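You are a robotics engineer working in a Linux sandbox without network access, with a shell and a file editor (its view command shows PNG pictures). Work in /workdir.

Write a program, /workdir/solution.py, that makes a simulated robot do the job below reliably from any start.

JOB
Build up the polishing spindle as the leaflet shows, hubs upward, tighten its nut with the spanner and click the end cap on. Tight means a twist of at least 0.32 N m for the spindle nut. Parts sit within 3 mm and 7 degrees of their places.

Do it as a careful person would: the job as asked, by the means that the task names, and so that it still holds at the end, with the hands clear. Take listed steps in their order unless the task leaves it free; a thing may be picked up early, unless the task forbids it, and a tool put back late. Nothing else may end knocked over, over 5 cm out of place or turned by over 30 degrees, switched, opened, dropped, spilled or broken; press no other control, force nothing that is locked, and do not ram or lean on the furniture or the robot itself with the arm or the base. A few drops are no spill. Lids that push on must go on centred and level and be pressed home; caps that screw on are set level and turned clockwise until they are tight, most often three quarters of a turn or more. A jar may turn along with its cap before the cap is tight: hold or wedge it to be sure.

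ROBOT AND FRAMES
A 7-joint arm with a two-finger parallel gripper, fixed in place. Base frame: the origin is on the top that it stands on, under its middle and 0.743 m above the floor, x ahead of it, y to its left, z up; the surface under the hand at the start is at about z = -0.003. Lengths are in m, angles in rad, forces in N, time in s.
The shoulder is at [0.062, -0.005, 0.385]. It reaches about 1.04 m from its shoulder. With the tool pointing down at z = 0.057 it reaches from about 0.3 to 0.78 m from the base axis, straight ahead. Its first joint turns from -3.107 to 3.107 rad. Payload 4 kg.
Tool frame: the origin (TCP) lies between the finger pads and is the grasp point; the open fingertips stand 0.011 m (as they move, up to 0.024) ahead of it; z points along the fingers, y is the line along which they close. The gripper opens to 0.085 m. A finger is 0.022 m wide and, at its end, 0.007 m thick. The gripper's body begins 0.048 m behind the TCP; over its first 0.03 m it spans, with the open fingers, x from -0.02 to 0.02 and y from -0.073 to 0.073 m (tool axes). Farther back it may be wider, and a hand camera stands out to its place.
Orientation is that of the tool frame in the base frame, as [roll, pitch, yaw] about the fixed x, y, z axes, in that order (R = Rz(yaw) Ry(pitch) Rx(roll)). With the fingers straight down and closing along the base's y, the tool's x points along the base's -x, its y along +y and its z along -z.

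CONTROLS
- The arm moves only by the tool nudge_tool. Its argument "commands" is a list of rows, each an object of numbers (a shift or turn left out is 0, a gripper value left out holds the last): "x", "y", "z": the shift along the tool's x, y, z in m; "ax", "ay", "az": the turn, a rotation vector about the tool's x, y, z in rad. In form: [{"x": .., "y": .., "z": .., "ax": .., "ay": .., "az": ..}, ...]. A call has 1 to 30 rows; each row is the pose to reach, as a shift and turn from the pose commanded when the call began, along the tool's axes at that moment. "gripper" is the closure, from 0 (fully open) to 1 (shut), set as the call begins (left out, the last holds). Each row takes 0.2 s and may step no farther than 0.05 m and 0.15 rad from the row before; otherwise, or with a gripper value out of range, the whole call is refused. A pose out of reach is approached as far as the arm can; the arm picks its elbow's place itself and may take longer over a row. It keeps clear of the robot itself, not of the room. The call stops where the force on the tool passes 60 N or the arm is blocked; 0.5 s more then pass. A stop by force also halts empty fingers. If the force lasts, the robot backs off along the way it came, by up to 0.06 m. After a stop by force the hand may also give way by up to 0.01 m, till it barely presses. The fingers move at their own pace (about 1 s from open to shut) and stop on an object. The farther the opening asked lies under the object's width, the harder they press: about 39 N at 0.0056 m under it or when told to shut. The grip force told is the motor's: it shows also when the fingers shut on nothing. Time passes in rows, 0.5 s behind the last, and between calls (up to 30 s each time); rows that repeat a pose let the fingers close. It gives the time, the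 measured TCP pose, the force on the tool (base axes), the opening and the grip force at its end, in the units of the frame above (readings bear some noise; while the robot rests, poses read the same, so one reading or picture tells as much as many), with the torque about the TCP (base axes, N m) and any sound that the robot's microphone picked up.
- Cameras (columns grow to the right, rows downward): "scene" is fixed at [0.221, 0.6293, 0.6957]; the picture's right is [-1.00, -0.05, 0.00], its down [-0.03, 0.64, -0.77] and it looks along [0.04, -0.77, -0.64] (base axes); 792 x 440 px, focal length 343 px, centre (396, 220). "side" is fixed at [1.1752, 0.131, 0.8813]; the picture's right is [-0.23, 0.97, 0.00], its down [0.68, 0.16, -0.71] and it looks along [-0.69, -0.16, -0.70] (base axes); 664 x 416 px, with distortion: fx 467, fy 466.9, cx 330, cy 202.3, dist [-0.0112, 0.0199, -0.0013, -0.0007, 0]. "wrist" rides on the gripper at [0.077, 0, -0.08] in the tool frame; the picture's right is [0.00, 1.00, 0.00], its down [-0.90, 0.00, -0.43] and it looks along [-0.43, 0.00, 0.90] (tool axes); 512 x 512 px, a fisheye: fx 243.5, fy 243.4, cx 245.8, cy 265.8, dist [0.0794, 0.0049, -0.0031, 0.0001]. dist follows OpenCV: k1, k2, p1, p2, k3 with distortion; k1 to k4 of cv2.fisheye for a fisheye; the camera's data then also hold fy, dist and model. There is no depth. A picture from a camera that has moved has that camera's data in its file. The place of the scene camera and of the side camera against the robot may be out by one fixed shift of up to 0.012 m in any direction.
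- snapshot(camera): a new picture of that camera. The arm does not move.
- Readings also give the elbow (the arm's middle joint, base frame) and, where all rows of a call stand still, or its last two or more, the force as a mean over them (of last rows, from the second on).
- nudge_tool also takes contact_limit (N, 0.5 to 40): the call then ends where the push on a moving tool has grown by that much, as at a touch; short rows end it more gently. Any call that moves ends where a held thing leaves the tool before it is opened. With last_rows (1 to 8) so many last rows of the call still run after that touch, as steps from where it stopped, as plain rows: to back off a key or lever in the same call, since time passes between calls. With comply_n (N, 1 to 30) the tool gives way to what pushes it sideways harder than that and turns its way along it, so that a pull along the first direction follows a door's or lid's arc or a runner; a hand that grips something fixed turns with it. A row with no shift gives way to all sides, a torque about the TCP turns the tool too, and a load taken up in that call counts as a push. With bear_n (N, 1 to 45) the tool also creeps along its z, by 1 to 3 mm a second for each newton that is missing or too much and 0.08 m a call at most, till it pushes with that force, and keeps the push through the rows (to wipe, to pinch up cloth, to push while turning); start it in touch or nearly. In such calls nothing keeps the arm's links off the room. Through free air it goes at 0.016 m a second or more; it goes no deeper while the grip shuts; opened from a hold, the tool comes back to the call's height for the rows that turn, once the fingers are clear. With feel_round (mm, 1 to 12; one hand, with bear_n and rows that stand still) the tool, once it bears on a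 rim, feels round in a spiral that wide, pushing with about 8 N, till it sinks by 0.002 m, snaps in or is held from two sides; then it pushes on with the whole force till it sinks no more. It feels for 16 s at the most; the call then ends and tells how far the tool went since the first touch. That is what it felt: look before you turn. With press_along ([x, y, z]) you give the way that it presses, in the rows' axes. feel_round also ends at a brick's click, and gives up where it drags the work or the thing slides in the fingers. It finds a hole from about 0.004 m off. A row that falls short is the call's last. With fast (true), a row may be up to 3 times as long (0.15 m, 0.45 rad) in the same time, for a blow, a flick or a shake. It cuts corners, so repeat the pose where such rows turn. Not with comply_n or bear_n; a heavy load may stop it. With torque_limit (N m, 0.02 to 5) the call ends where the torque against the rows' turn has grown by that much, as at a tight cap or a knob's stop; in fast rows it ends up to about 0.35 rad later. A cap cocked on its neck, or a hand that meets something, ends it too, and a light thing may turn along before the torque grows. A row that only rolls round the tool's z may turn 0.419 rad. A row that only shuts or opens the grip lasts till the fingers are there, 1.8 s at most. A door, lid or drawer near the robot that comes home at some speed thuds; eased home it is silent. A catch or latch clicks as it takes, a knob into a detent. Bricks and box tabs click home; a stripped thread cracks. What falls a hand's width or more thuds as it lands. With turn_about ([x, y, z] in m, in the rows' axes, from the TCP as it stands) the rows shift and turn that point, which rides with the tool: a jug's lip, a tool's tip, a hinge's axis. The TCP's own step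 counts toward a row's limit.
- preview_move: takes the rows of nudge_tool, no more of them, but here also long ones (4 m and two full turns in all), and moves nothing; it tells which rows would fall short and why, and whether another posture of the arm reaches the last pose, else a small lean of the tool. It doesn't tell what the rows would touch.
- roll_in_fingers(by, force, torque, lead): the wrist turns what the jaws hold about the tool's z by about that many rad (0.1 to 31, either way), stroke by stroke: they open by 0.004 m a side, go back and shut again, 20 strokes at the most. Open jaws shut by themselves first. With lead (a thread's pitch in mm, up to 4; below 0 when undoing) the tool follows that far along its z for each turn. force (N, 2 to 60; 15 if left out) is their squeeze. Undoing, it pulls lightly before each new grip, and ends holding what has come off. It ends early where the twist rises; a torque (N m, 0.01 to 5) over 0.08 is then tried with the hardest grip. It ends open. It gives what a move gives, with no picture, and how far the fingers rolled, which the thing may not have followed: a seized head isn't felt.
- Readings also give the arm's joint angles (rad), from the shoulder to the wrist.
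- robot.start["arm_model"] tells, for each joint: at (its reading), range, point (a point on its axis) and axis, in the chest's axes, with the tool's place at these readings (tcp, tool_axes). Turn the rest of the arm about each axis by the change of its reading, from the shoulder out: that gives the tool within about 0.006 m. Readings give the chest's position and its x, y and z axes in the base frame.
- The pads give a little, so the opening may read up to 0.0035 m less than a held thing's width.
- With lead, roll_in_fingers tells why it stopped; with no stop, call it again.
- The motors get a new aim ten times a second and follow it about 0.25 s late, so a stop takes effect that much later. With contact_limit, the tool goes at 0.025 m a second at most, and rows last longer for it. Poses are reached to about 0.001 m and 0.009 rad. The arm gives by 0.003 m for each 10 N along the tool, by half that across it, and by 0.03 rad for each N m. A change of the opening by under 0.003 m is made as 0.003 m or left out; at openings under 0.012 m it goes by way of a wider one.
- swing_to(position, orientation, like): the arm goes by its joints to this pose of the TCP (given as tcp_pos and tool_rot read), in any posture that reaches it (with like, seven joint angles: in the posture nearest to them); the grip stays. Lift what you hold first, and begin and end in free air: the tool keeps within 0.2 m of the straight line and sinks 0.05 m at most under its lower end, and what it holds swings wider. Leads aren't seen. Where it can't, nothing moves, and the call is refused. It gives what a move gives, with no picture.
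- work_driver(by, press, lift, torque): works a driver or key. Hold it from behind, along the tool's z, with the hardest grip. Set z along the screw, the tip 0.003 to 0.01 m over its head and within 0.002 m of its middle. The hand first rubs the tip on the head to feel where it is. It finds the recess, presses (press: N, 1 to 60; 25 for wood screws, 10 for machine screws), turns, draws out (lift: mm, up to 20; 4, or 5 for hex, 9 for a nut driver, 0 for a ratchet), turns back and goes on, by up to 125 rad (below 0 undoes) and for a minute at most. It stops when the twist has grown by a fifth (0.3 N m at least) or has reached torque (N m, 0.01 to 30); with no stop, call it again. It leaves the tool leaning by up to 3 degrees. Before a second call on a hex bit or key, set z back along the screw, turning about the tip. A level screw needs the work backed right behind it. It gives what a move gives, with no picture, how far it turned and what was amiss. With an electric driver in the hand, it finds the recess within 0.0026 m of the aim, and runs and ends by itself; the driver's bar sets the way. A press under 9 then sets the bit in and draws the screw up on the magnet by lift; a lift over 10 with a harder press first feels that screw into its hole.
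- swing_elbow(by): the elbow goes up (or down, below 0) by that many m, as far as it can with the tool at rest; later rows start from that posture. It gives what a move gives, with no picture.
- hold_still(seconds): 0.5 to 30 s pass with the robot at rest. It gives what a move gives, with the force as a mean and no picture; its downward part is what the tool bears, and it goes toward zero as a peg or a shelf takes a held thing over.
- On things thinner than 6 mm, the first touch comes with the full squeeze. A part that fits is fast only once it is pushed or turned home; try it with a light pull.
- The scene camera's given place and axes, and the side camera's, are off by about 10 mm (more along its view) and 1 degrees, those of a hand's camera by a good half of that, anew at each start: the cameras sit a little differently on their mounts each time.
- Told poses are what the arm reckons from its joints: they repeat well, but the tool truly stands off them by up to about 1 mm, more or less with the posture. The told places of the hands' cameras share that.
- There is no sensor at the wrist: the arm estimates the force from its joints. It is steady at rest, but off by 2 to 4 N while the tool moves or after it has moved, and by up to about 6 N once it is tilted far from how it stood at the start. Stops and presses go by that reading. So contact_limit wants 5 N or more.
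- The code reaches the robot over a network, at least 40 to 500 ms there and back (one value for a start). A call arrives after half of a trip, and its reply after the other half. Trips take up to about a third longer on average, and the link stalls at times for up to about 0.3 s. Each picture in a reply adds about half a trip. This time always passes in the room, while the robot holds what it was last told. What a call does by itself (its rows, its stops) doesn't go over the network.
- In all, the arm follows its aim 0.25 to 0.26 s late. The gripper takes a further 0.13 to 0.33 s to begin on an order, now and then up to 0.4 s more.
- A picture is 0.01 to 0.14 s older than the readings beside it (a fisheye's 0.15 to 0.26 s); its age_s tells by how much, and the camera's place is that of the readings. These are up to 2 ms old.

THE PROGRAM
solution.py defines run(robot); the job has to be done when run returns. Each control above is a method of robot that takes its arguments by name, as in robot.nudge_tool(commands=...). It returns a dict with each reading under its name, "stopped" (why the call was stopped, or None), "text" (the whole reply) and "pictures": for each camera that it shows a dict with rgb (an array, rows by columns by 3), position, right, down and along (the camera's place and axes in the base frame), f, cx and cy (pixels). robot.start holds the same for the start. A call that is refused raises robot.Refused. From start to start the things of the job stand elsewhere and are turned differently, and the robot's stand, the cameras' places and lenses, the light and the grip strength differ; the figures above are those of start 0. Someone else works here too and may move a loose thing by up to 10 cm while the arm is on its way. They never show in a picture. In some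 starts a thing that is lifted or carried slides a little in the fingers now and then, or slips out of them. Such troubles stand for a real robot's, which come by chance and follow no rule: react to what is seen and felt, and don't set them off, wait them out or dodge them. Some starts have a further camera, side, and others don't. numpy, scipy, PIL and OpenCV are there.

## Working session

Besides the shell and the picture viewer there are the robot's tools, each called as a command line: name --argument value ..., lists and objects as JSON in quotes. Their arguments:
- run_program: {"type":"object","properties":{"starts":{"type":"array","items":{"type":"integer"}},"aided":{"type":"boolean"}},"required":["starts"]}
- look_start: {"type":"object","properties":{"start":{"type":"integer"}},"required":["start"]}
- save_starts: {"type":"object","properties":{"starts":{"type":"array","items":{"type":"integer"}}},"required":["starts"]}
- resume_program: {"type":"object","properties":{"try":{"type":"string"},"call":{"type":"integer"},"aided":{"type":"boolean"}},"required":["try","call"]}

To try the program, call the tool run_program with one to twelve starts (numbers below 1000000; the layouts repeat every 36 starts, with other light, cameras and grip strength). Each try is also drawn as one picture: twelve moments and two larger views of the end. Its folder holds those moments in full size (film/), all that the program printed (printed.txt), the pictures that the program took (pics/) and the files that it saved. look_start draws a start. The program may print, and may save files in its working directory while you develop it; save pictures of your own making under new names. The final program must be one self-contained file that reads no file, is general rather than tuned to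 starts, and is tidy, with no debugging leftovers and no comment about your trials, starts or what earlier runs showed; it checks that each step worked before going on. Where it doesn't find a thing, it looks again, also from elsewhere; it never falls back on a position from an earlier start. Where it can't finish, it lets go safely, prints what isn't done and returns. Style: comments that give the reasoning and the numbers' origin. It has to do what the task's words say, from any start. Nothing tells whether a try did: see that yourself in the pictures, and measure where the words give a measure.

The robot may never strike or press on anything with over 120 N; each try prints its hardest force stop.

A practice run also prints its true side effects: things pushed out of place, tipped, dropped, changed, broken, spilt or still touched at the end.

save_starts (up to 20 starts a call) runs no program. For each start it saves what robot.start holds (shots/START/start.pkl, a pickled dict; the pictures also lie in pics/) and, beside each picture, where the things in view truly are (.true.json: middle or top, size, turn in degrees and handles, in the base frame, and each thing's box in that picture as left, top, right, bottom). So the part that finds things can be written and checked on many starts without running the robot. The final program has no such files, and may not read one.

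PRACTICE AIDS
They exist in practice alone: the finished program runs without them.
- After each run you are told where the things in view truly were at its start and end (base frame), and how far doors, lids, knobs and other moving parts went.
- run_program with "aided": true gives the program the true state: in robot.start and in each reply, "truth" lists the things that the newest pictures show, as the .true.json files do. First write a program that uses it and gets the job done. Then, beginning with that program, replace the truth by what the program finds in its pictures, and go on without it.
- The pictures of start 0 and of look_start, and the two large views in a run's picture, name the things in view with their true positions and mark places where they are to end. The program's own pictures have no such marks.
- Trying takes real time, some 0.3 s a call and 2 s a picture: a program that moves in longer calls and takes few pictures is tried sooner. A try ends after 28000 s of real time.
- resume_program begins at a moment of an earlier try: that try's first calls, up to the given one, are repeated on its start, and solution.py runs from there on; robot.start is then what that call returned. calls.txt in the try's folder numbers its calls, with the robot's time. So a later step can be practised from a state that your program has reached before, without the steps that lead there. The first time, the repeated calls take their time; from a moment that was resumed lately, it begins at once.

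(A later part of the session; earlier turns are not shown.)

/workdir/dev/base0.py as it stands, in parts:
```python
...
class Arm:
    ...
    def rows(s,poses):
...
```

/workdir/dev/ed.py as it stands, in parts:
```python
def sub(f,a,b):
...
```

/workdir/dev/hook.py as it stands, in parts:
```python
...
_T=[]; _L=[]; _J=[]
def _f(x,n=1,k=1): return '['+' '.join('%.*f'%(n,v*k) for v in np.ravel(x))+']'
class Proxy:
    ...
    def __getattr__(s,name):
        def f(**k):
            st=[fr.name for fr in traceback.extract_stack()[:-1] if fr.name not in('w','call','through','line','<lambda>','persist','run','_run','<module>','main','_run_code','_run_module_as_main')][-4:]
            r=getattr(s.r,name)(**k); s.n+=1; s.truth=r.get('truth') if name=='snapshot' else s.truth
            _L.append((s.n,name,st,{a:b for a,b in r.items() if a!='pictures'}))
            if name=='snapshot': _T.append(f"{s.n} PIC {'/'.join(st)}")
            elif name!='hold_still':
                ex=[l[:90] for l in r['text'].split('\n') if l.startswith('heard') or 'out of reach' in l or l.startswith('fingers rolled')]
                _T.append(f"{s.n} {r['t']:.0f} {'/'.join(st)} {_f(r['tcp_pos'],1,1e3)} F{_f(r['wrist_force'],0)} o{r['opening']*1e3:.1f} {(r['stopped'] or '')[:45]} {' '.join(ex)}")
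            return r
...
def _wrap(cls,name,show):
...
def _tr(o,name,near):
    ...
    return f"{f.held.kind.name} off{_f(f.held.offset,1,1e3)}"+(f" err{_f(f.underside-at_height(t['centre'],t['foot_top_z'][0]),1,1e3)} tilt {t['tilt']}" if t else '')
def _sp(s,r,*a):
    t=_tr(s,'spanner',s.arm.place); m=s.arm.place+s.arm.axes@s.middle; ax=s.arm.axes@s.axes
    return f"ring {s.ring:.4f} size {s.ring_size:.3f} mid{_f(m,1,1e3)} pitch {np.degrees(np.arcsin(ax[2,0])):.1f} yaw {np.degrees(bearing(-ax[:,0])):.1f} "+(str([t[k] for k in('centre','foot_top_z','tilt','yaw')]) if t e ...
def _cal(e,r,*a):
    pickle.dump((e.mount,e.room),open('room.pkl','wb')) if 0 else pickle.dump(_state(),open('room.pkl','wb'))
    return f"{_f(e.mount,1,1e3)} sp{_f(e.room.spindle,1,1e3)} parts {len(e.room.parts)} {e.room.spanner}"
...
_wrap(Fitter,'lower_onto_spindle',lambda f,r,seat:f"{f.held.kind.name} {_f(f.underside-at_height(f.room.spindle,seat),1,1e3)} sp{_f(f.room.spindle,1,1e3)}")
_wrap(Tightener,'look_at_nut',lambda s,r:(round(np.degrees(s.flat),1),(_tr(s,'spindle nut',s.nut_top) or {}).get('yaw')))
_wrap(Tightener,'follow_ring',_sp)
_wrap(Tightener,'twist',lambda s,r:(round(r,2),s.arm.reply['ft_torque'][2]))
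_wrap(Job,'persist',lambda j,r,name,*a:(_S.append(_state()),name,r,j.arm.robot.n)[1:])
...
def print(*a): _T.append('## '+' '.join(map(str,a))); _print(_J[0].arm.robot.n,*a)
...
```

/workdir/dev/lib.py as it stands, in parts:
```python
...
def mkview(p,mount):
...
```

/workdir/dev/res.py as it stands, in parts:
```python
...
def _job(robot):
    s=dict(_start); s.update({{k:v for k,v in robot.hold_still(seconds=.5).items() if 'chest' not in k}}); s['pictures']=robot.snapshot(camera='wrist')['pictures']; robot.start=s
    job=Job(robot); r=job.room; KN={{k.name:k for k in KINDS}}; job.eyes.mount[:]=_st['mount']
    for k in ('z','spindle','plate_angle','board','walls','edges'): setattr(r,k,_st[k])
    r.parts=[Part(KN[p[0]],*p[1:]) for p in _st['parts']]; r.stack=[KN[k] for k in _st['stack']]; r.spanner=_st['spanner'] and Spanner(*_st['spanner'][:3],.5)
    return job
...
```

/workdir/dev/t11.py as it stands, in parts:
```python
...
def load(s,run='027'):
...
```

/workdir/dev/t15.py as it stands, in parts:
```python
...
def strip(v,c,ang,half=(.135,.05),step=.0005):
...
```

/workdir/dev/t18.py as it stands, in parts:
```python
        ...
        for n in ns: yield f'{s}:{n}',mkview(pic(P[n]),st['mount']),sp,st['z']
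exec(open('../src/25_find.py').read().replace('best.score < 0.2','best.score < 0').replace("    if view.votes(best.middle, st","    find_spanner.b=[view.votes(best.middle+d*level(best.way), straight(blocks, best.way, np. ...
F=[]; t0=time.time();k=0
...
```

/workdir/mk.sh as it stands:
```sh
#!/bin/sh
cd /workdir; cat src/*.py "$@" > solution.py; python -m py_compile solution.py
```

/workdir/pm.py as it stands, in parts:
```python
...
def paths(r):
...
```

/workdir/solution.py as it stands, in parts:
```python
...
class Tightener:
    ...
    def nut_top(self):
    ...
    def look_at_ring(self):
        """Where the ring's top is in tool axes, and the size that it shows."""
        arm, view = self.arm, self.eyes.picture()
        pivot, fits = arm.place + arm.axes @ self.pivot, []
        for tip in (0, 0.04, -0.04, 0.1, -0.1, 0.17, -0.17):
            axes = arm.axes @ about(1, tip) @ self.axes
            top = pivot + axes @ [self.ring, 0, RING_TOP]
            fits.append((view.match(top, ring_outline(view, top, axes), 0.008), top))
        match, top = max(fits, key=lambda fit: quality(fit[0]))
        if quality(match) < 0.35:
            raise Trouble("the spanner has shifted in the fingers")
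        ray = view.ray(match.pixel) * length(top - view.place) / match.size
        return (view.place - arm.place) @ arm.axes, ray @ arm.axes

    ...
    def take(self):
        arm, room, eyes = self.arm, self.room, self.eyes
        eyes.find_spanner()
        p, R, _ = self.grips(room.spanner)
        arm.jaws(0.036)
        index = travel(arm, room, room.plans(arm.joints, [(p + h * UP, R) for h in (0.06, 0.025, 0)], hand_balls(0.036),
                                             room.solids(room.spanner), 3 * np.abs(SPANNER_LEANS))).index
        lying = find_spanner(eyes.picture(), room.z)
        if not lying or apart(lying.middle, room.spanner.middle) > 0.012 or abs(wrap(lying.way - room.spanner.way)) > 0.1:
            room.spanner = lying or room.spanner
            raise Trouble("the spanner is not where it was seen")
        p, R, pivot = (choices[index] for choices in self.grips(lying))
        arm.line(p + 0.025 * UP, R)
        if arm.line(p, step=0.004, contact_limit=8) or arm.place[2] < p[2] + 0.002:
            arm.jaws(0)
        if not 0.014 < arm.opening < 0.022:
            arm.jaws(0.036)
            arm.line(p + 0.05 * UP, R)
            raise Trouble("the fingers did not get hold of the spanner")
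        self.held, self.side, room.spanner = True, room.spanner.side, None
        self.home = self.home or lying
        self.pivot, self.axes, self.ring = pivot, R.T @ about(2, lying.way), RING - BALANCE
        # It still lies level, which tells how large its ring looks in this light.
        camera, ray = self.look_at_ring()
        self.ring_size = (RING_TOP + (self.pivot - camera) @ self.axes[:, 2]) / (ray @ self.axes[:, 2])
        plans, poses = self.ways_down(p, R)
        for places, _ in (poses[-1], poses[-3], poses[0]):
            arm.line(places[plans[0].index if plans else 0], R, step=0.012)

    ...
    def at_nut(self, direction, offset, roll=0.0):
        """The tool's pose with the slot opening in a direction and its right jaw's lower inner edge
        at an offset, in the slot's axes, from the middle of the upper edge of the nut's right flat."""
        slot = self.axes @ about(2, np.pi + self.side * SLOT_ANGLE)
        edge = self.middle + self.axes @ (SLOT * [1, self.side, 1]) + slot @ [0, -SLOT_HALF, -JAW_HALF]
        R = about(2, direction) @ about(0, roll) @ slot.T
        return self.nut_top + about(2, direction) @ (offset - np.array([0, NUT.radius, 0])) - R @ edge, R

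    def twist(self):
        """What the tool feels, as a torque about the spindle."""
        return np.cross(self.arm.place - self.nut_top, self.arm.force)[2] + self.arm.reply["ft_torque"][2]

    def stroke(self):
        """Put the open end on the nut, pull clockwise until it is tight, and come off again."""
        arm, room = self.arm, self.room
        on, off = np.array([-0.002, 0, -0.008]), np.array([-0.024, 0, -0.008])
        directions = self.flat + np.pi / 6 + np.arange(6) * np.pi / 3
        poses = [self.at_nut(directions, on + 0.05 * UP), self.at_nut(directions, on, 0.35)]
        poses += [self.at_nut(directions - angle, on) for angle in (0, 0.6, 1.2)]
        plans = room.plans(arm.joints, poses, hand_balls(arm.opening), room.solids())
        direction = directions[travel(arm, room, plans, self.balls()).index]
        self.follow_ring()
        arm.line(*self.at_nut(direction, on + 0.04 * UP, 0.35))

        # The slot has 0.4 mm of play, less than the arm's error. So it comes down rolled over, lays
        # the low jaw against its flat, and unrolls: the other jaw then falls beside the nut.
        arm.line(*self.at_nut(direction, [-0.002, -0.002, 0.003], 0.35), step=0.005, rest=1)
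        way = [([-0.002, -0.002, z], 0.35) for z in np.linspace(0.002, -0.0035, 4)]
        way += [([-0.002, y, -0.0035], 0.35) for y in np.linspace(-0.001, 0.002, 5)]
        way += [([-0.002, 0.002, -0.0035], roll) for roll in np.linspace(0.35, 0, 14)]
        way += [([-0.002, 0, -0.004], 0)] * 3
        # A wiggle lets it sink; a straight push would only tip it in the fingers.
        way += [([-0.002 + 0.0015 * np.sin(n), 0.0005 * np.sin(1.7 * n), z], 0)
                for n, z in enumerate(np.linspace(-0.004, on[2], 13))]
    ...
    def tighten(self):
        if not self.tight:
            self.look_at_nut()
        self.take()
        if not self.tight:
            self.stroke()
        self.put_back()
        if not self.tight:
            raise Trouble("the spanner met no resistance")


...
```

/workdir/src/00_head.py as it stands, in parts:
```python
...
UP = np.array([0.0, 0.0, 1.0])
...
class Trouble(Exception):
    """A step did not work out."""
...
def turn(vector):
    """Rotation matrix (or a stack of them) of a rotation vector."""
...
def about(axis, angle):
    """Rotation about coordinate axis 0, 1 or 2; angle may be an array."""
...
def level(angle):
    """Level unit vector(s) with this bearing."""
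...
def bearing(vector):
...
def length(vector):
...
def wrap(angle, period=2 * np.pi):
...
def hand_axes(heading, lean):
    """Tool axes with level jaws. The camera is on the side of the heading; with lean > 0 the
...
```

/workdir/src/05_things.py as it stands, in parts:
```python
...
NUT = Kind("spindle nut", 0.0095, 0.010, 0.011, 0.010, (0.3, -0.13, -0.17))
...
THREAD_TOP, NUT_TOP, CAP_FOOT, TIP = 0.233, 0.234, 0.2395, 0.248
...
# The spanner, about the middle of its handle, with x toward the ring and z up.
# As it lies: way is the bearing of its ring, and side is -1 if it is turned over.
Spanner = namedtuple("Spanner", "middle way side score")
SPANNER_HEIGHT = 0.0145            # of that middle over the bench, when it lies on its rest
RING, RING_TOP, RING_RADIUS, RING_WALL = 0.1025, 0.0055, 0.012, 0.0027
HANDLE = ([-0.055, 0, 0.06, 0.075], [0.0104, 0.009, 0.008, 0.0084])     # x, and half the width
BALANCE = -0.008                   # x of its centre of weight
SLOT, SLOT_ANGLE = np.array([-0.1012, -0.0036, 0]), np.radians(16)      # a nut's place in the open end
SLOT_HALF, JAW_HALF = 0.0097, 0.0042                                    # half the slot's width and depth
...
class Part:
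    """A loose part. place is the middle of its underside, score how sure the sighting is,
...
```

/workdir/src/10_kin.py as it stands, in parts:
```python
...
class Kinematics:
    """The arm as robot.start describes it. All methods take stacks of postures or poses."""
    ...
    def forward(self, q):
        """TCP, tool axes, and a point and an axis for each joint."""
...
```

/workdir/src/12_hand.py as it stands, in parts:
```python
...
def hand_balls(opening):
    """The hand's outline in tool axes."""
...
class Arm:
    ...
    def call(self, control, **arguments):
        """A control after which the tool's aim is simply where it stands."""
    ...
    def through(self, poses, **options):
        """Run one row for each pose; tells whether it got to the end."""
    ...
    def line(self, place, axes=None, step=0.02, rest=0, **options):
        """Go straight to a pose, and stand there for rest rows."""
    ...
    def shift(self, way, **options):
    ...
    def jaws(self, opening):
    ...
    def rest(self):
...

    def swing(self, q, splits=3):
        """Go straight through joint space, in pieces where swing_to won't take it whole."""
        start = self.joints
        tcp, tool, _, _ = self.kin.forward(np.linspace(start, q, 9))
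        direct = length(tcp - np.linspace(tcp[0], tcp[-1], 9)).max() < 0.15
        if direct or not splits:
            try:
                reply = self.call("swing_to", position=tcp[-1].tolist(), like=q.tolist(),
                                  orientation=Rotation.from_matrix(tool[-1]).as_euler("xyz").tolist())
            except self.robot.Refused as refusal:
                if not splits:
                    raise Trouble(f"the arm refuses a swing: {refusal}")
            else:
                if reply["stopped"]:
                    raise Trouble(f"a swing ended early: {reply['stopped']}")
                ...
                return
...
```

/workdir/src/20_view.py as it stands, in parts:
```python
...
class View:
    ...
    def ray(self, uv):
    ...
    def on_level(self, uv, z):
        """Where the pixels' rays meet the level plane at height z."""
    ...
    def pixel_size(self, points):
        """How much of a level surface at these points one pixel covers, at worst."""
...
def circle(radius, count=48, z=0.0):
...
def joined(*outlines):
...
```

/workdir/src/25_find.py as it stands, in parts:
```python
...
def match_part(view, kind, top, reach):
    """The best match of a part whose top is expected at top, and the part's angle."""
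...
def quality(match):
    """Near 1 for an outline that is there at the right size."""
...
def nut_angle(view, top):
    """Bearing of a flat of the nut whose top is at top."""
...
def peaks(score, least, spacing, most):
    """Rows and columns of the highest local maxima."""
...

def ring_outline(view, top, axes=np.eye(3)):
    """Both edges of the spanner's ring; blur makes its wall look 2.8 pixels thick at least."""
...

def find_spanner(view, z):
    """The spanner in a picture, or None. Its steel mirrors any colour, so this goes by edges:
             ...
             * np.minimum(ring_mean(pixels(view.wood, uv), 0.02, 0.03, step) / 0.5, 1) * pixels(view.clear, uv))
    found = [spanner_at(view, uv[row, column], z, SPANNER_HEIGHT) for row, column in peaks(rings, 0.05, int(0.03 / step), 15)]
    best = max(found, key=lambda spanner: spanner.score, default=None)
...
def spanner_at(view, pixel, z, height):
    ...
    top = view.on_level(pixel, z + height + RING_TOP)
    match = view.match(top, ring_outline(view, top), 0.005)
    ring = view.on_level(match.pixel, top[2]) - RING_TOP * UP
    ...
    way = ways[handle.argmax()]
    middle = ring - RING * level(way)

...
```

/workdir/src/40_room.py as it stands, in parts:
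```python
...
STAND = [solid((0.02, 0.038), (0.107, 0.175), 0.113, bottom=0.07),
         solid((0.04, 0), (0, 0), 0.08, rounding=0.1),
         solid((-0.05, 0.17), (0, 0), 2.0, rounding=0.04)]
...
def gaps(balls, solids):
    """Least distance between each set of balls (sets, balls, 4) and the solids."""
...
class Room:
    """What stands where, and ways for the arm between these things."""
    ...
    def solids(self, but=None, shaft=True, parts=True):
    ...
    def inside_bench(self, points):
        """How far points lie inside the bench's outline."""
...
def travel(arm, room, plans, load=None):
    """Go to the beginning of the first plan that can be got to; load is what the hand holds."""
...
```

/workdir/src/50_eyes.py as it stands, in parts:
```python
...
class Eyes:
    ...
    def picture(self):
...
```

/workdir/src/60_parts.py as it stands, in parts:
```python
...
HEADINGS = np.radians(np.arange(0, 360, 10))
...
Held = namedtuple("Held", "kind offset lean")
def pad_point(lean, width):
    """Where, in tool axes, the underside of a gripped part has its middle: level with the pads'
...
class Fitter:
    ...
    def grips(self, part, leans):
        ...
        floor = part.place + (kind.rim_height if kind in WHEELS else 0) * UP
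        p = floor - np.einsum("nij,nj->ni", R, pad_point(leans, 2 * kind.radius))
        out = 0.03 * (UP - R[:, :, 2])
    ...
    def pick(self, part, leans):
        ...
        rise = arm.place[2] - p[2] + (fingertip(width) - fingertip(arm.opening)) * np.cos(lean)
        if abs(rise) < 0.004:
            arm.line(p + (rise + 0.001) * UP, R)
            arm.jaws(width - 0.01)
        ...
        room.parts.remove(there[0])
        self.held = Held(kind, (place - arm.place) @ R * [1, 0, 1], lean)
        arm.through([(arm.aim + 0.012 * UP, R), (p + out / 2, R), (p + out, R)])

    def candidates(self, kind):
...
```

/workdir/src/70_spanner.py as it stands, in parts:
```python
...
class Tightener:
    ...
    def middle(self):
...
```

View /workdir/tmp/a.png

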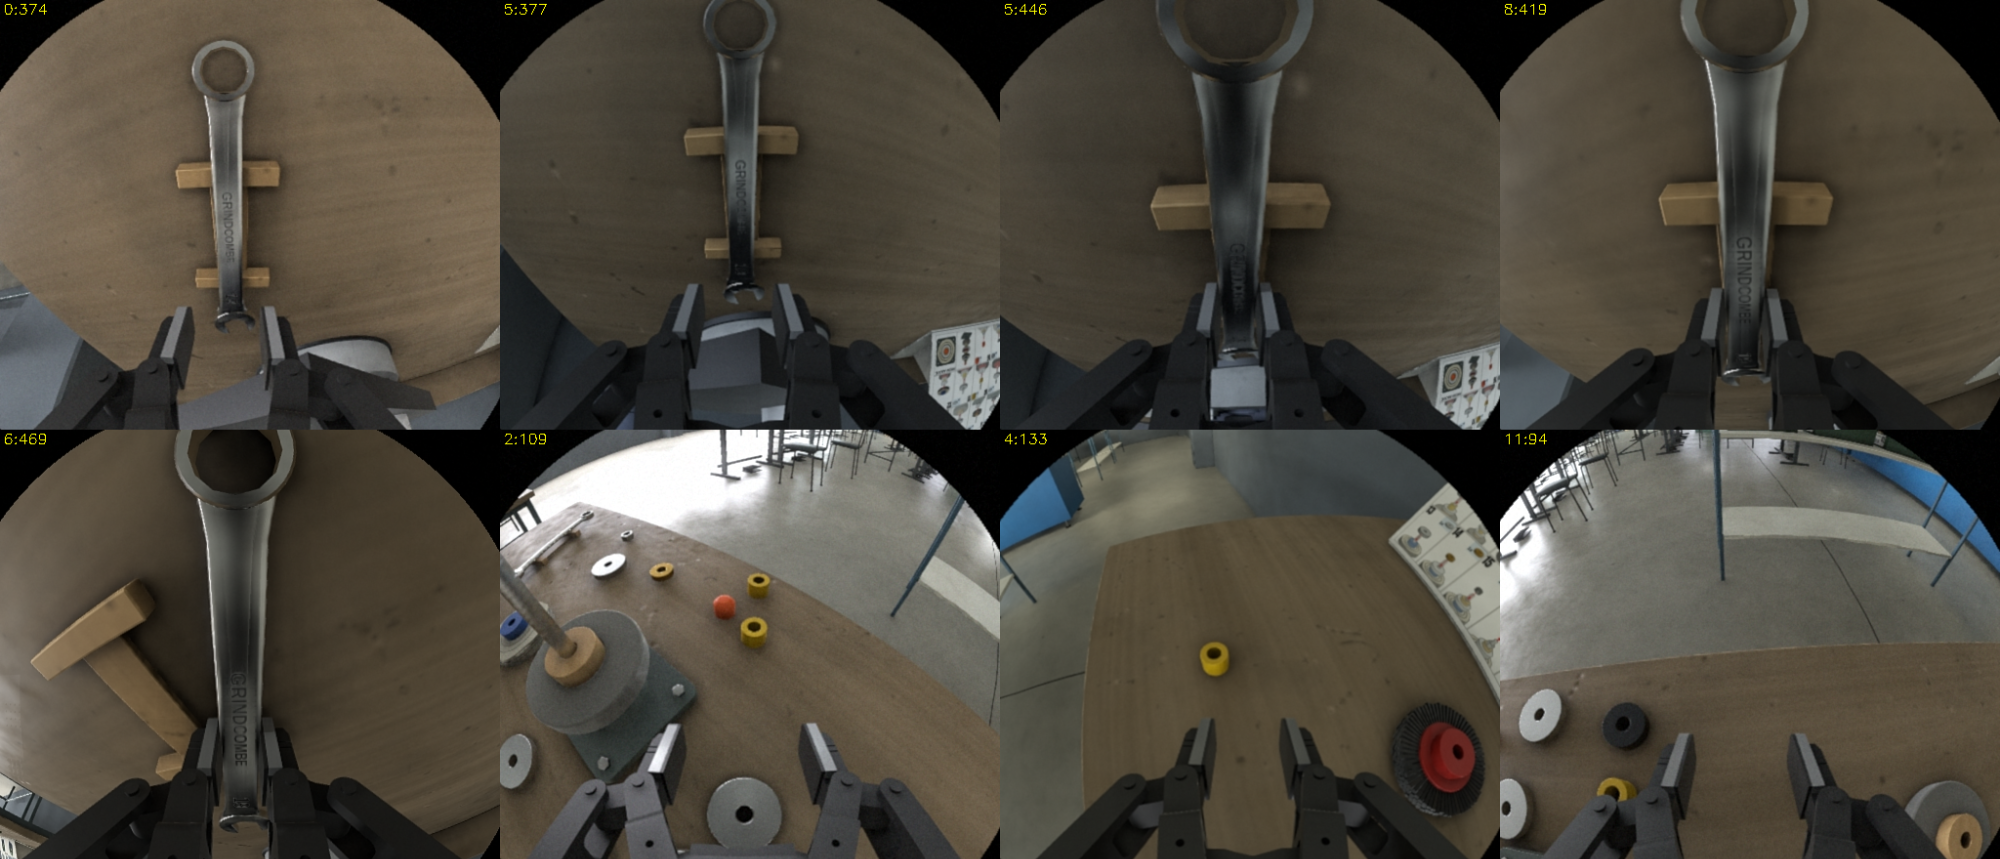

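```bash
cd /workdir; grep -h follow_ring runs/030_*/trace.txt | cut -c14-170; cd dev; cat > rl.py <<'E'
from t15 import *
from pm import paths
class Run:
    def __init__(s,r):
        run,n=r.split('_'); s.dir=f'/workdir/runs/{int(run):03d}_start{n}'; s.P=paths(r); D=pickle.load(open(s.dir+'/log.pkl','rb')); s.L={l[0]:l for l in D['log']}; s.S=D['states']; s.start=D['start']; s.mount=s.S[-1]['mount']; s.z=s.S[-1]['z']; s.name=r
    def view(s,n): return mkview(pic(s.P[n]),s.mount)
    def truth(s,n,name): return [t for t in s.L[n][3].get('truth',[]) if name in t['name']]
    def pics(s,tag): return [n for n,l in s.L.items() if l[1]=='snapshot' and tag in '/'.join(l[2])]
    def room(s,k):
        st=s.S[k]; r=Room(Kinematics(s.start))
        for a in ('z','spindle','plate_angle','board','walls','edges'): setattr(r,a,st[a])
        r.parts=[Part(KN[p[0]],*p[1:]) for p in st['parts']]; r.stack=[KN[k] for k in st['stack']]; r.spanner=st['spanner'] and Spanner(*st['spanner'][:2],*[1]*(len(Spanner._fields)-2)); return r
def runs(k): return [Run(f"{k}_{d.split('start')[1]}") for d in sorted(glob.glob(f'/workdir/runs/{k:03d}_start*'),key=lambda d:int(d.split('start')[1]))]
E
cat > t19.py <<'E'
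from rl import *
ims=[];labs=[];E=0
for r in runs(30):
    for n in r.pics('find_spanner')[:2]:
        v=r.view(n); f=find_spanner(v,r.z)
        if not f or f.middle[2]-r.z<.01: continue
        c=f.middle+about(2,f.way)@SLOT+JAW_HALF*UP
        if v.pixel_size(c)>.0016 or gaps(np.c_[np.linspace(c,v.place,50),np.full(50,.025)][None],STAND)[0]<0: continue
        im=strip(v,c,f.way+np.pi+SLOT_ANGLE,(.04,.03),.0001); g=cv2.GaussianBlur(np.float32(im),(0,0),2); g/=g.mean(); e=np.sqrt((cv2.Sobel(g,-1,1,0)**2+cv2.Sobel(g,-1,0,1)**2).sum(2)); E=E+e/(e+.1)
        ims.append(im); labs.append(r.name)
E=cv2.cvtColor(np.uint8(E/E.max()*255),cv2.COLOR_GRAY2BGR); print(len(ims))
for im in [E]+ims[:1]: im[::50,::5]=(0,255,0); im[::5,::50]=(0,255,0); im[300]=(0,0,255); im[:,400]=(0,0,255)
cv2.imwrite('../tmp/a.png',np.hstack([E,ims[0]]))
E
python t19.py
```

```text
e/follow_ring/look_at_ring/picture
 ring 0.1105 size 1.022 mid[501.9 120.2 276.8] pitch 0.0 yaw -133.3 [[0.503, 0.12, 0.277], [0.27, 0.283], 2, -132.0]
e/follow_ring/look_at_ring/picture
 ring 0.1112 size 1.016 mid[408.6 -404.6 270.7] pitch -0.3 yaw 125.9 [[0.409, -0.405, 0.271], [0.265, 0.277], 1, 127.0]
e/follow_ring/look_at_ring/picture
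 ring 0.1100 size 1.021 mid[555.1 204.4 271.8] pitch -1.2 yaw 97.4 [[0.554, 0.203, 0.27], [0.263, 0.277], 1, 98.0]
e/follow_ring/look_at_ring/picture
 ring 0.1120 size 1.012 mid[584.7 -172.7 279.4] pitch 0.1 yaw 116.8 [[0.582, -0.172, 0.28], [0.273, 0.286], 1, 118.0]
e/follow_ring/look_at_ring/picture
 ring 0.1104 size 0.999 mid[534.3 70.5 278.4] pitch -0.3 yaw -133.6 [[0.536, 0.07, 0.278], [0.272, 0.285], 1, -133.0]
e/follow_ring/look_at_ring/picture
 ring 0.1102 size 1.014 mid[447.1 266.9 272.5] pitch -0.0 yaw -73.8 [[0.448, 0.267, 0.273], [0.267, 0.279], 2, -73.0]
e/follow_ring/look_at_ring/picture
 ring 0.1110 size 1.003 mid[580.0 53.5 276.1] pitch -0.1 yaw -144.2 [[0.581, 0.051, 0.277], [0.271, 0.283], 1, -143.0]
e/follow_ring/look_at_ring/picture
 ring 0.1108 size 1.005 mid[580.2 53.6 276.0] pitch 0.2 yaw -143.8 [[0.582, 0.052, 0.277], [0.271, 0.284], 1, -143.0]
e/follow_ring/look_at_ring/picture
 ring 0.1101 size 1.002 mid[522.8 -98.7 273.5] pitch 0.1 yaw -134.2 [[0.524, -0.099, 0.273], [0.267, 0.28], 2, -134.0]
15
```

View /workdir/tmp/a.png

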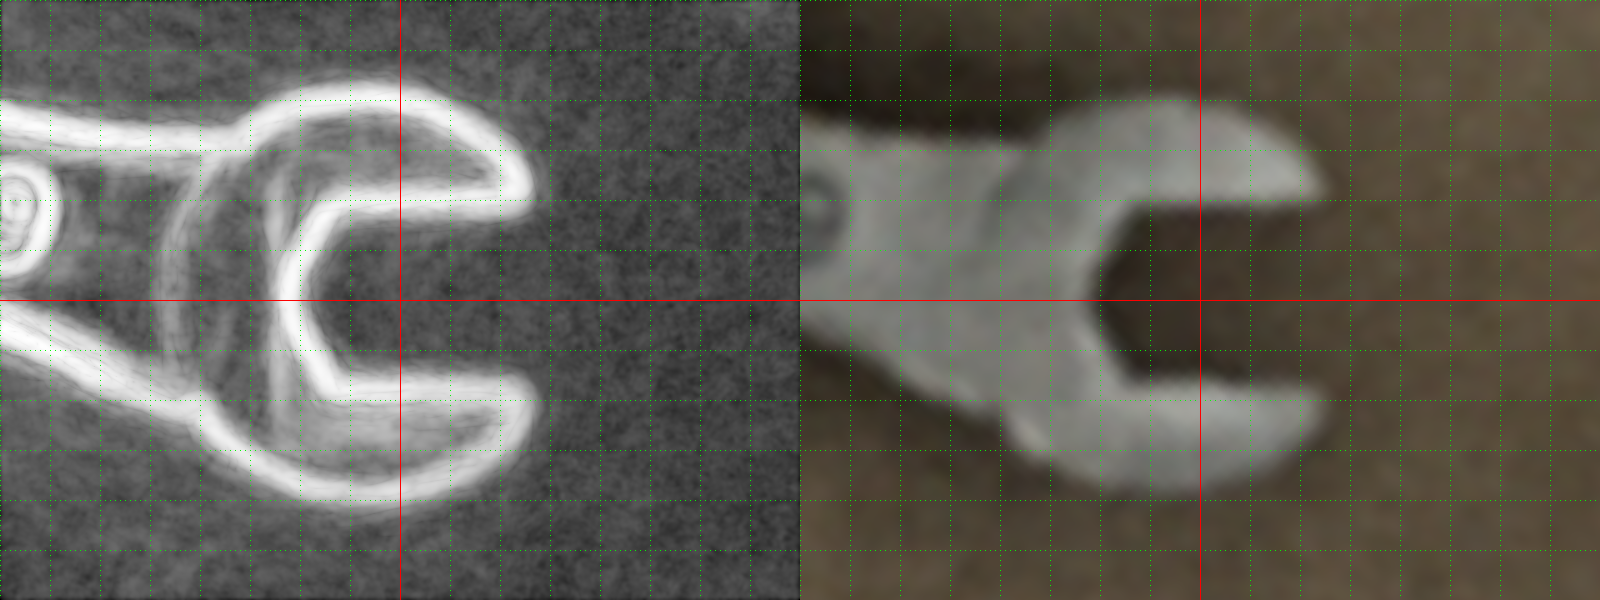

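```bash
cd /workdir/dev; cat > ../src/70_spanner.py <<'E'
# ---------------------------------------------------------------- the spanner

# As read. The readings' errors (4 N on a lever of 0.1 m, and 0.3 N m) leave well over 0.32 N m.
TIGHT = 1.2
# Places of the slot against the nut, see at_nut: in sight of it, on it, and just off it.
BEFORE, ON, OFF = np.array([[-0.045, 0, 0.012], [-0.002, 0, -0.008], [-0.026, 0, -0.008]])


class Tightener:
    """Works with the spanner's open end, which points the way the camera looks.

    While it is held, pivot (between the pads), slot and axes tell its pose in tool axes;
    side is -1 if it has been turned over."""

    def __init__(self, arm, room, eyes):
        self.arm, self.room, self.eyes = arm, room, eyes
        self.held = self.tight = False
        self.home = self.pivot = self.slot = self.axes = self.side = self.nut_top = None

    @property
    def middle(self):
        return self.slot - self.axes @ (SLOT * [1, self.side, 1])

    def slot_axes(self, side):
        return self.axes @ about(2, np.pi + side * SLOT_ANGLE)

    def balls(self):
        x = np.linspace(-0.1, 0.1, 11)
        return np.column_stack([self.middle + np.outer(x, self.axes[:, 0]), np.where(x < -0.07, 0.024, 0.017)])

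    def follow_slot(self):
        """Look how the spanner has tipped or slid between the pads. Gives the picture."""
        arm, view = self.arm, self.eyes.picture()
        for reach in (0.015, 0.003):
            fits = []
            for side in (1, -1):
                axes = arm.axes @ self.slot_axes(side)
                way = arm.place + arm.axes @ self.slot - view.place
                outline = tuple(points @ axes.T for points in head_outline())
                fits += [(view.match(view.place + far * way, outline, reach), far * length(way), side) for far in (1, 0.94, 1.06)]
            match, distance, self.side = max(fits, key=lambda fit: quality(fit[0]))
            if quality(match) < 0.35:
                raise Trouble("the spanner has shifted in the fingers")
            seen = (view.place + view.ray(match.pixel) * distance / match.size - arm.place) @ arm.axes
            old, new = self.slot - self.pivot, seen - self.pivot
            self.slot, self.axes = seen, turn(np.cross(old, new) / (old @ new)) @ self.axes
        return view

    # -------- to and from its rest

    def ways_down(self, p, R):
        """Plans and poses from free air to just over a pose at its rest. The open end may lie under
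        the stand's plate, so that the way has a level stretch."""
        shifts = np.vstack([np.zeros(3)] + [circle(radius, 12)[0] for radius in (0.04, 0.08, 0.12, 0.16)])
        poses = [(p + share * shifts + height * UP, np.tile(R, (len(shifts), 1, 1))) for share, height in
                 ((1, 0.16), (1, 0.125), (1, 0.09), (1, 0.055), (1, 0.02), (0.6, 0.02), (0.3, 0.02), (0, 0.02))]
        balls = np.vstack([hand_balls(0.02), self.balls()])
        cost = 10 * length(shifts) + 20 * np.maximum(0.04 - self.room.inside_bench(p + shifts), 0)
        return self.room.plans(self.arm.joints, poses, balls, self.room.solids(), cost), poses

    def take(self):
        arm, room, eyes = self.arm, self.room, self.eyes
        eyes.find_spanner()
        lying = room.spanner
        leans, along = (a.ravel() for a in np.meshgrid([0.3, 0.5, 0.7, 0.85, 0.95], [BALANCE, 0.004, 0.016]))
        R = hand_axes(lying.way + np.pi + 0 * leans, leans)
        grip = lying.middle + np.outer(along, level(lying.way))
        # The fingertips reach 8 mm under the handle's middle, which is still over the rest's spine.
        p = grip - 0.008 * UP - np.einsum("nij,nj->ni", R, pad_point(leans, 0.018))
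        out = 0.02 * UP - 0.03 * R[:, :, 2]
        arm.jaws(0.036)
        plans = room.plans(arm.joints, [(p + share * out, R) for share in (1, 0.5, 0)], hand_balls(0.036) + [0, 0, 0, 0.005],
                           room.solids(lying), 2 * np.abs(leans - 0.5) + 40 * (along - BALANCE))
        index = travel(arm, room, plans).index
        p, R, grip, out = p[index], R[index], grip[index], out[index]
        if quality(eyes.picture().match(lying.middle, handle_outline(lying.way), 0.004)) < 0.4:
            raise Trouble("the spanner is not where it was seen")

        arm.line(p + 0.018 * UP, R)
        for depth in (0, 0.008):        # off its rest, it lies lower
            arm.line(p - depth * UP, R, step=0.003, contact_limit=8)
            arm.jaws(0)
            if 0.014 < arm.opening < 0.022:
                break
            arm.jaws(0.036)
        else:
            arm.line(p + out, R)
            raise Trouble("the fingers did not get hold of the spanner")
        self.held, self.home, room.spanner = True, self.home or lying, None
        self.side, self.axes, self.pivot = 1, R.T @ about(2, lying.way), (grip - p) @ R
        self.slot = (lying.middle - p) @ R + self.axes @ SLOT
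        plans, poses = self.ways_down(p, R)
        if not plans:
            raise Trouble("there is no room to lift the spanner")
        for places, _ in (poses[-1], poses[4], poses[0]):
            arm.line(places[plans[0].index], R, step=0.012)

    def put_back(self):
        arm, room, home = self.arm, self.room, self.home
        R = about(2, home.way) @ self.axes.T
        plans, poses = self.ways_down(home.middle - R @ self.middle, R)
        index = travel(arm, room, plans, self.balls()).index
        arm.line(poses[4][0][index], R, step=0.012)
        arm.line(poses[-1][0][index], step=0.005, contact_limit=12)
        arm.line(home.middle - R @ self.middle, R, step=0.003, contact_limit=8)
        arm.jaws(0.036)
        self.held, room.spanner = False, home
        arm.shift(0.02 * UP)
        arm.shift(-0.04 * R[:, 2])

    # -------- at the nut

    def at_nut(self, direction, offset, roll=0.0):
        """The tool's pose with the slot opening in a direction and its right jaw's lower inner edge
        at an offset, in the slot's axes, from the middle of the upper edge of the nut's right flat."""
        axes = self.slot_axes(self.side)
        R = about(2, direction) @ about(0, roll) @ axes.T
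        edge = self.slot + axes @ [0, -SLOT_HALF, -JAW_HALF]
        return self.nut_top + about(2, direction) @ (offset - np.array([0, NUT.radius, 0])) - R @ edge, R

    def face_nut(self):
        """Bring the slot before the nut and look at both. Gives the direction of one of its corners."""
        arm, room = self.arm, self.room
        self.nut_top = room.spindle + NUT_TOP * UP
        poses = [self.at_nut(HEADINGS, BEFORE + 0.04 * UP)]
        poses += [self.at_nut(HEADINGS + angle, ON, roll) for angle, roll in ((0.5, 0.35), (0, 0), (-0.5, 0.35), (-0.9, 0), (-1.3, 0))]
        plans = room.plans(arm.joints, poses, hand_balls(arm.opening), room.solids())
        direction = HEADINGS[travel(arm, room, plans, self.balls()).index]
        self.follow_slot()
        arm.line(*self.at_nut(direction, BEFORE), step=0.01)
        view = self.follow_slot()
        match, _ = match_part(view, NUT, self.nut_top, 0.002)
        self.nut_top = view.on_level(match.pixel, self.nut_top[2])
        return direction + wrap(nut_angle(view, self.nut_top) + np.pi / 6 - direction, np.pi / 3)

    def engage(self, direction):
        """The slot has 0.4 mm of play, less than the arm's error. So it comes down rolled over, lays
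        the low jaw against its flat, and unrolls: the other jaw then falls beside the nut."""
        arm = self.arm
        arm.line(*self.at_nut(direction, [OFF[0], -0.002, 0.004], 0.35), step=0.008)
        arm.line(*self.at_nut(direction, [ON[0], -0.002, 0.003], 0.35), step=0.004, rest=1)
        way = [([ON[0], -0.002, z], 0.35) for z in np.linspace(0.002, -0.0035, 4)]
        way += [([ON[0], y, -0.0035], 0.35) for y in np.linspace(-0.001, 0.002, 5)]
        way += [([ON[0], 0.002, -0.0035], roll) for roll in np.linspace(0.35, 0, 14)]
        way += [([ON[0], 0, -0.004], 0)] * 3
        # A wiggle lets it sink; a straight push would only tip it in the fingers.
        way += [([ON[0] + 0.0015 * np.sin(n), 0.0005 * np.sin(1.7 * n), z], 0)
                for n, z in enumerate(np.linspace(-0.004, ON[2], 13))]
        arm.through([self.at_nut(direction, *step) for step in way + [(ON, 0)] * 3])

    def twist(self):
        """What the tool feels, as a torque about the spindle."""
        return np.cross(self.arm.place - self.nut_top, self.arm.force)[2] + self.arm.reply["ft_torque"][2]

    def stroke(self):
        """Put the open end on the nut, pull clockwise until it is tight, and come off again."""
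        direction = self.face_nut()
        self.engage(direction)
        idle = self.twist()
        for _ in range(23):     # of 2 degrees; from finger-tight, the nut has about 25 to go
            direction -= 0.035
            self.arm.line(*self.at_nut(direction, ON), rest=2)
            if self.twist() - idle > TIGHT:
                self.tight = True
                break
        for offset in (ON, OFF, BEFORE + 0.04 * UP):        # eased back first, to free the jaws
            self.arm.line(*self.at_nut(direction + 0.06, offset), step=0.004)

    def tighten(self):
        self.take()
        for _ in range(5):
            if not self.tight:
                self.stroke()
        self.follow_slot()
        self.put_back()
        if not self.tight:
            raise Trouble("the spanner met no resistance")


E
python - <<'E'
from ed import sub
sub('05','''# As it lies: way is the bearing of its ring, and side is -1 if it is turned over.
Spanner = namedtuple("Spanner", "middle way side score")''','''Spanner = namedtuple("Spanner", "middle way score")      # as it lies; way is the bearing of its ring''')
sub('05','-0.1012, -0.0036','-0.1012, -0.004')
s=open('../src/25_find.py').read()
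i=s.index('    found = [spanner_at('); j=s.index('    match = view.match(top, ring_outline')
s=s[:i]+'''    found = [spanner_at(view, view.on_level(uv[row, column], z + SPANNER_HEIGHT + RING_TOP))
             for row, column in peaks(rings, 0.05, int(0.03 / step), 15)]
    return max((spanner for spanner in found if spanner.score > 0.24), key=lambda spanner: spanner.score, default=None)


def spanner_at(view, top):
    """The spanner that fits best with the top of its ring near a point."""
    wall = max(RING_WALL, 2.8 * length(top - view.place) / view.focal[0])     # blur makes it 2.8 pixels at least
'''+s[j:]
s=s.replace('ring_outline(view, top), 0.005','joined(circle(RING_RADIUS + wall / 2), circle(RING_RADIUS - wall / 2)), 0.005')
i=s.index('def ring_outline'); j=s.index('def find_spanner'); s=s[:i]+s[j:]
i=s.index('    middle = ring - RING * level(way)')
s=s[:i]+'''    return Spanner(ring - RING * level(way), way, quality(match) * (handle.max() - np.median(handle)))


def handle_outline(way):
    """The edges of the middle of the spanner's handle."""
    points = [(x, side * np.interp(x, *HANDLE), 0) for x in np.linspace(-0.035, 0.035, 16) for side in (1, -1)]
    return points @ about(2, way).T, np.tile(level(way), (len(points), 1))


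def head_outline():
    """The upper edges of the spanner's open end, about the nut's place, with x out of the slot."""
    corners = [[-0.0035, 0, 0] + 0.02 * level(np.radians(np.linspace(40, 130, 15))),
               np.linspace([-0.005, SLOT_HALF, 0], [0.011, SLOT_HALF, 0], 9),
               np.linspace([-0.011, 0.002, 0], [-0.0075, 0.008, 0], 5)]
    points = np.vstack([(line[1:] + line[:-1]) / 2 for line in corners]) + JAW_HALF * UP
    tangents = np.vstack([np.diff(line, axis=0) for line in corners])
    return joined((points, tangents), (points * [1, -1, 1], tangents * [1, -1, 1]))


'''
open('../src/25_find.py','w').write(s)

s=open('../src/12_hand.py').read()
i=s.index('    def swing(')
s=s[:i]+'''    def swing_toward(self, q):
        """Swing as much of the straight way through joint space as swing_to takes; gives that share."""
        start = self.joints
        for share in (1, 0.7, 0.5, 0.35, 0.2):
            way = np.linspace(start, start + share * (q - start), 9)
            tcp, tool, _, _ = self.kin.forward(way)
            # It keeps the tool near the straight line, and would take a way of its own otherwise.
            if length(tcp - np.linspace(tcp[0], tcp[-1], 9)).max() < 0.15:
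                try:
                    self.call("swing_to", position=tcp[-1].tolist(), like=way[-1].tolist(),
                              orientation=Rotation.from_matrix(tool[-1]).as_euler("xyz").tolist())
                    return share
                except self.robot.Refused:
                    continue
        # Close to the stand it refuses all swings, but takes rows.
        share = min(1, 0.4 / (np.abs(q - start).max() + 1e-6))
        self.through(list(zip(*self.kin.forward(np.linspace(start, start + share * (q - start), 16))[:2])))
        return share

    def swing(self, q):
        for _ in range(15):
            share = self.swing_toward(q)
            if self.reply["stopped"]:
                break
            if share == 1:
                return
        raise Trouble(f"the arm did not get there ({self.reply['stopped']})")


'''
open('../src/12_hand.py','w').write(s)
sub('60','''        if abs(rise) < 0.004:
''','''        if -0.004 < rise < 0.016:       # after a fall, it may lie with one edge on something
''')
sub('60','''        self.held = Held(kind, (place - arm.place) @ R * [1, 0, 1], lean)
        arm.through([(arm.aim + 0.012 * UP, R), (p + out / 2, R), (p + out, R)])
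''','''        self.held = Held(kind, (place + max(rise, 0) * UP - arm.place) @ R * [1, 0, 1], lean)
        arm.through([(arm.aim + 0.012 * UP, R), (arm.aim + out / 2, R), (p + out, R)])
''')
s=open('hook.py').read()
s=s.replace("{a:b for a,b in r.items() if a!='pictures'}))","{a:b for a,b in r.items() if a!='pictures'},k))\n            if name=='swing_to' and not r['stopped'] and np.abs(np.array(k['like'])-r['joint angles']).max()>.15: _T.append(f\"# OTHER POSTURE {_f(k['like'],2)} {r['joint angles']}\")")
i=s.index('def _sp('); j=s.index('def _cal')
s=s[:i]+'''def _sp(s,r,*a):
    t=_tr(s,'spanner',s.arm.place); m=s.arm.place+s.arm.axes@s.middle; ax=s.arm.axes@s.axes
    return f"slot{_f((s.slot-s.pivot)@s.axes,1,1e3)} side {s.side} pitch {np.degrees(np.arcsin(ax[2,0])):.1f} yaw {np.degrees(bearing(-ax[:,0])):.1f} "+(f"true yaw {t['yaw']} tilt {t['tilt']} dc{_f((t['centre']-m)@ax,1,1e3)} ft{_f(t['foot_top_z']-m[2],1,1e3)}" if t else '')
'''+s[j:]
s=s.replace("_wrap(Tightener,'look_at_nut',lambda s,r:(round(np.degrees(s.flat),1),(_tr(s,'spindle nut',s.nut_top) or {}).get('yaw')))","_wrap(Tightener,'face_nut',lambda s,r:f\"{(np.degrees(r)+30)%60:.1f} {(_tr(s,'spindle nut',s.nut_top) or {}).get('yaw',0)%60} {_f((s.nut_top-s.room.spindle)@about(2,r),1,1e3)}\")").replace("'follow_ring'","'follow_slot'")
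open('hook.py','w').write(s)
s=open('res.py').read().replace("_st['spanner'][:3]","_st['spanner'][:2]"); open('res.py','w').write(s)
E
python res.py 30_11 15 17; ../mk.sh dev/hook.py dev/_res.py
```

```text
/workdir/runs/030_start11 call 397 ['spindle nut']
```

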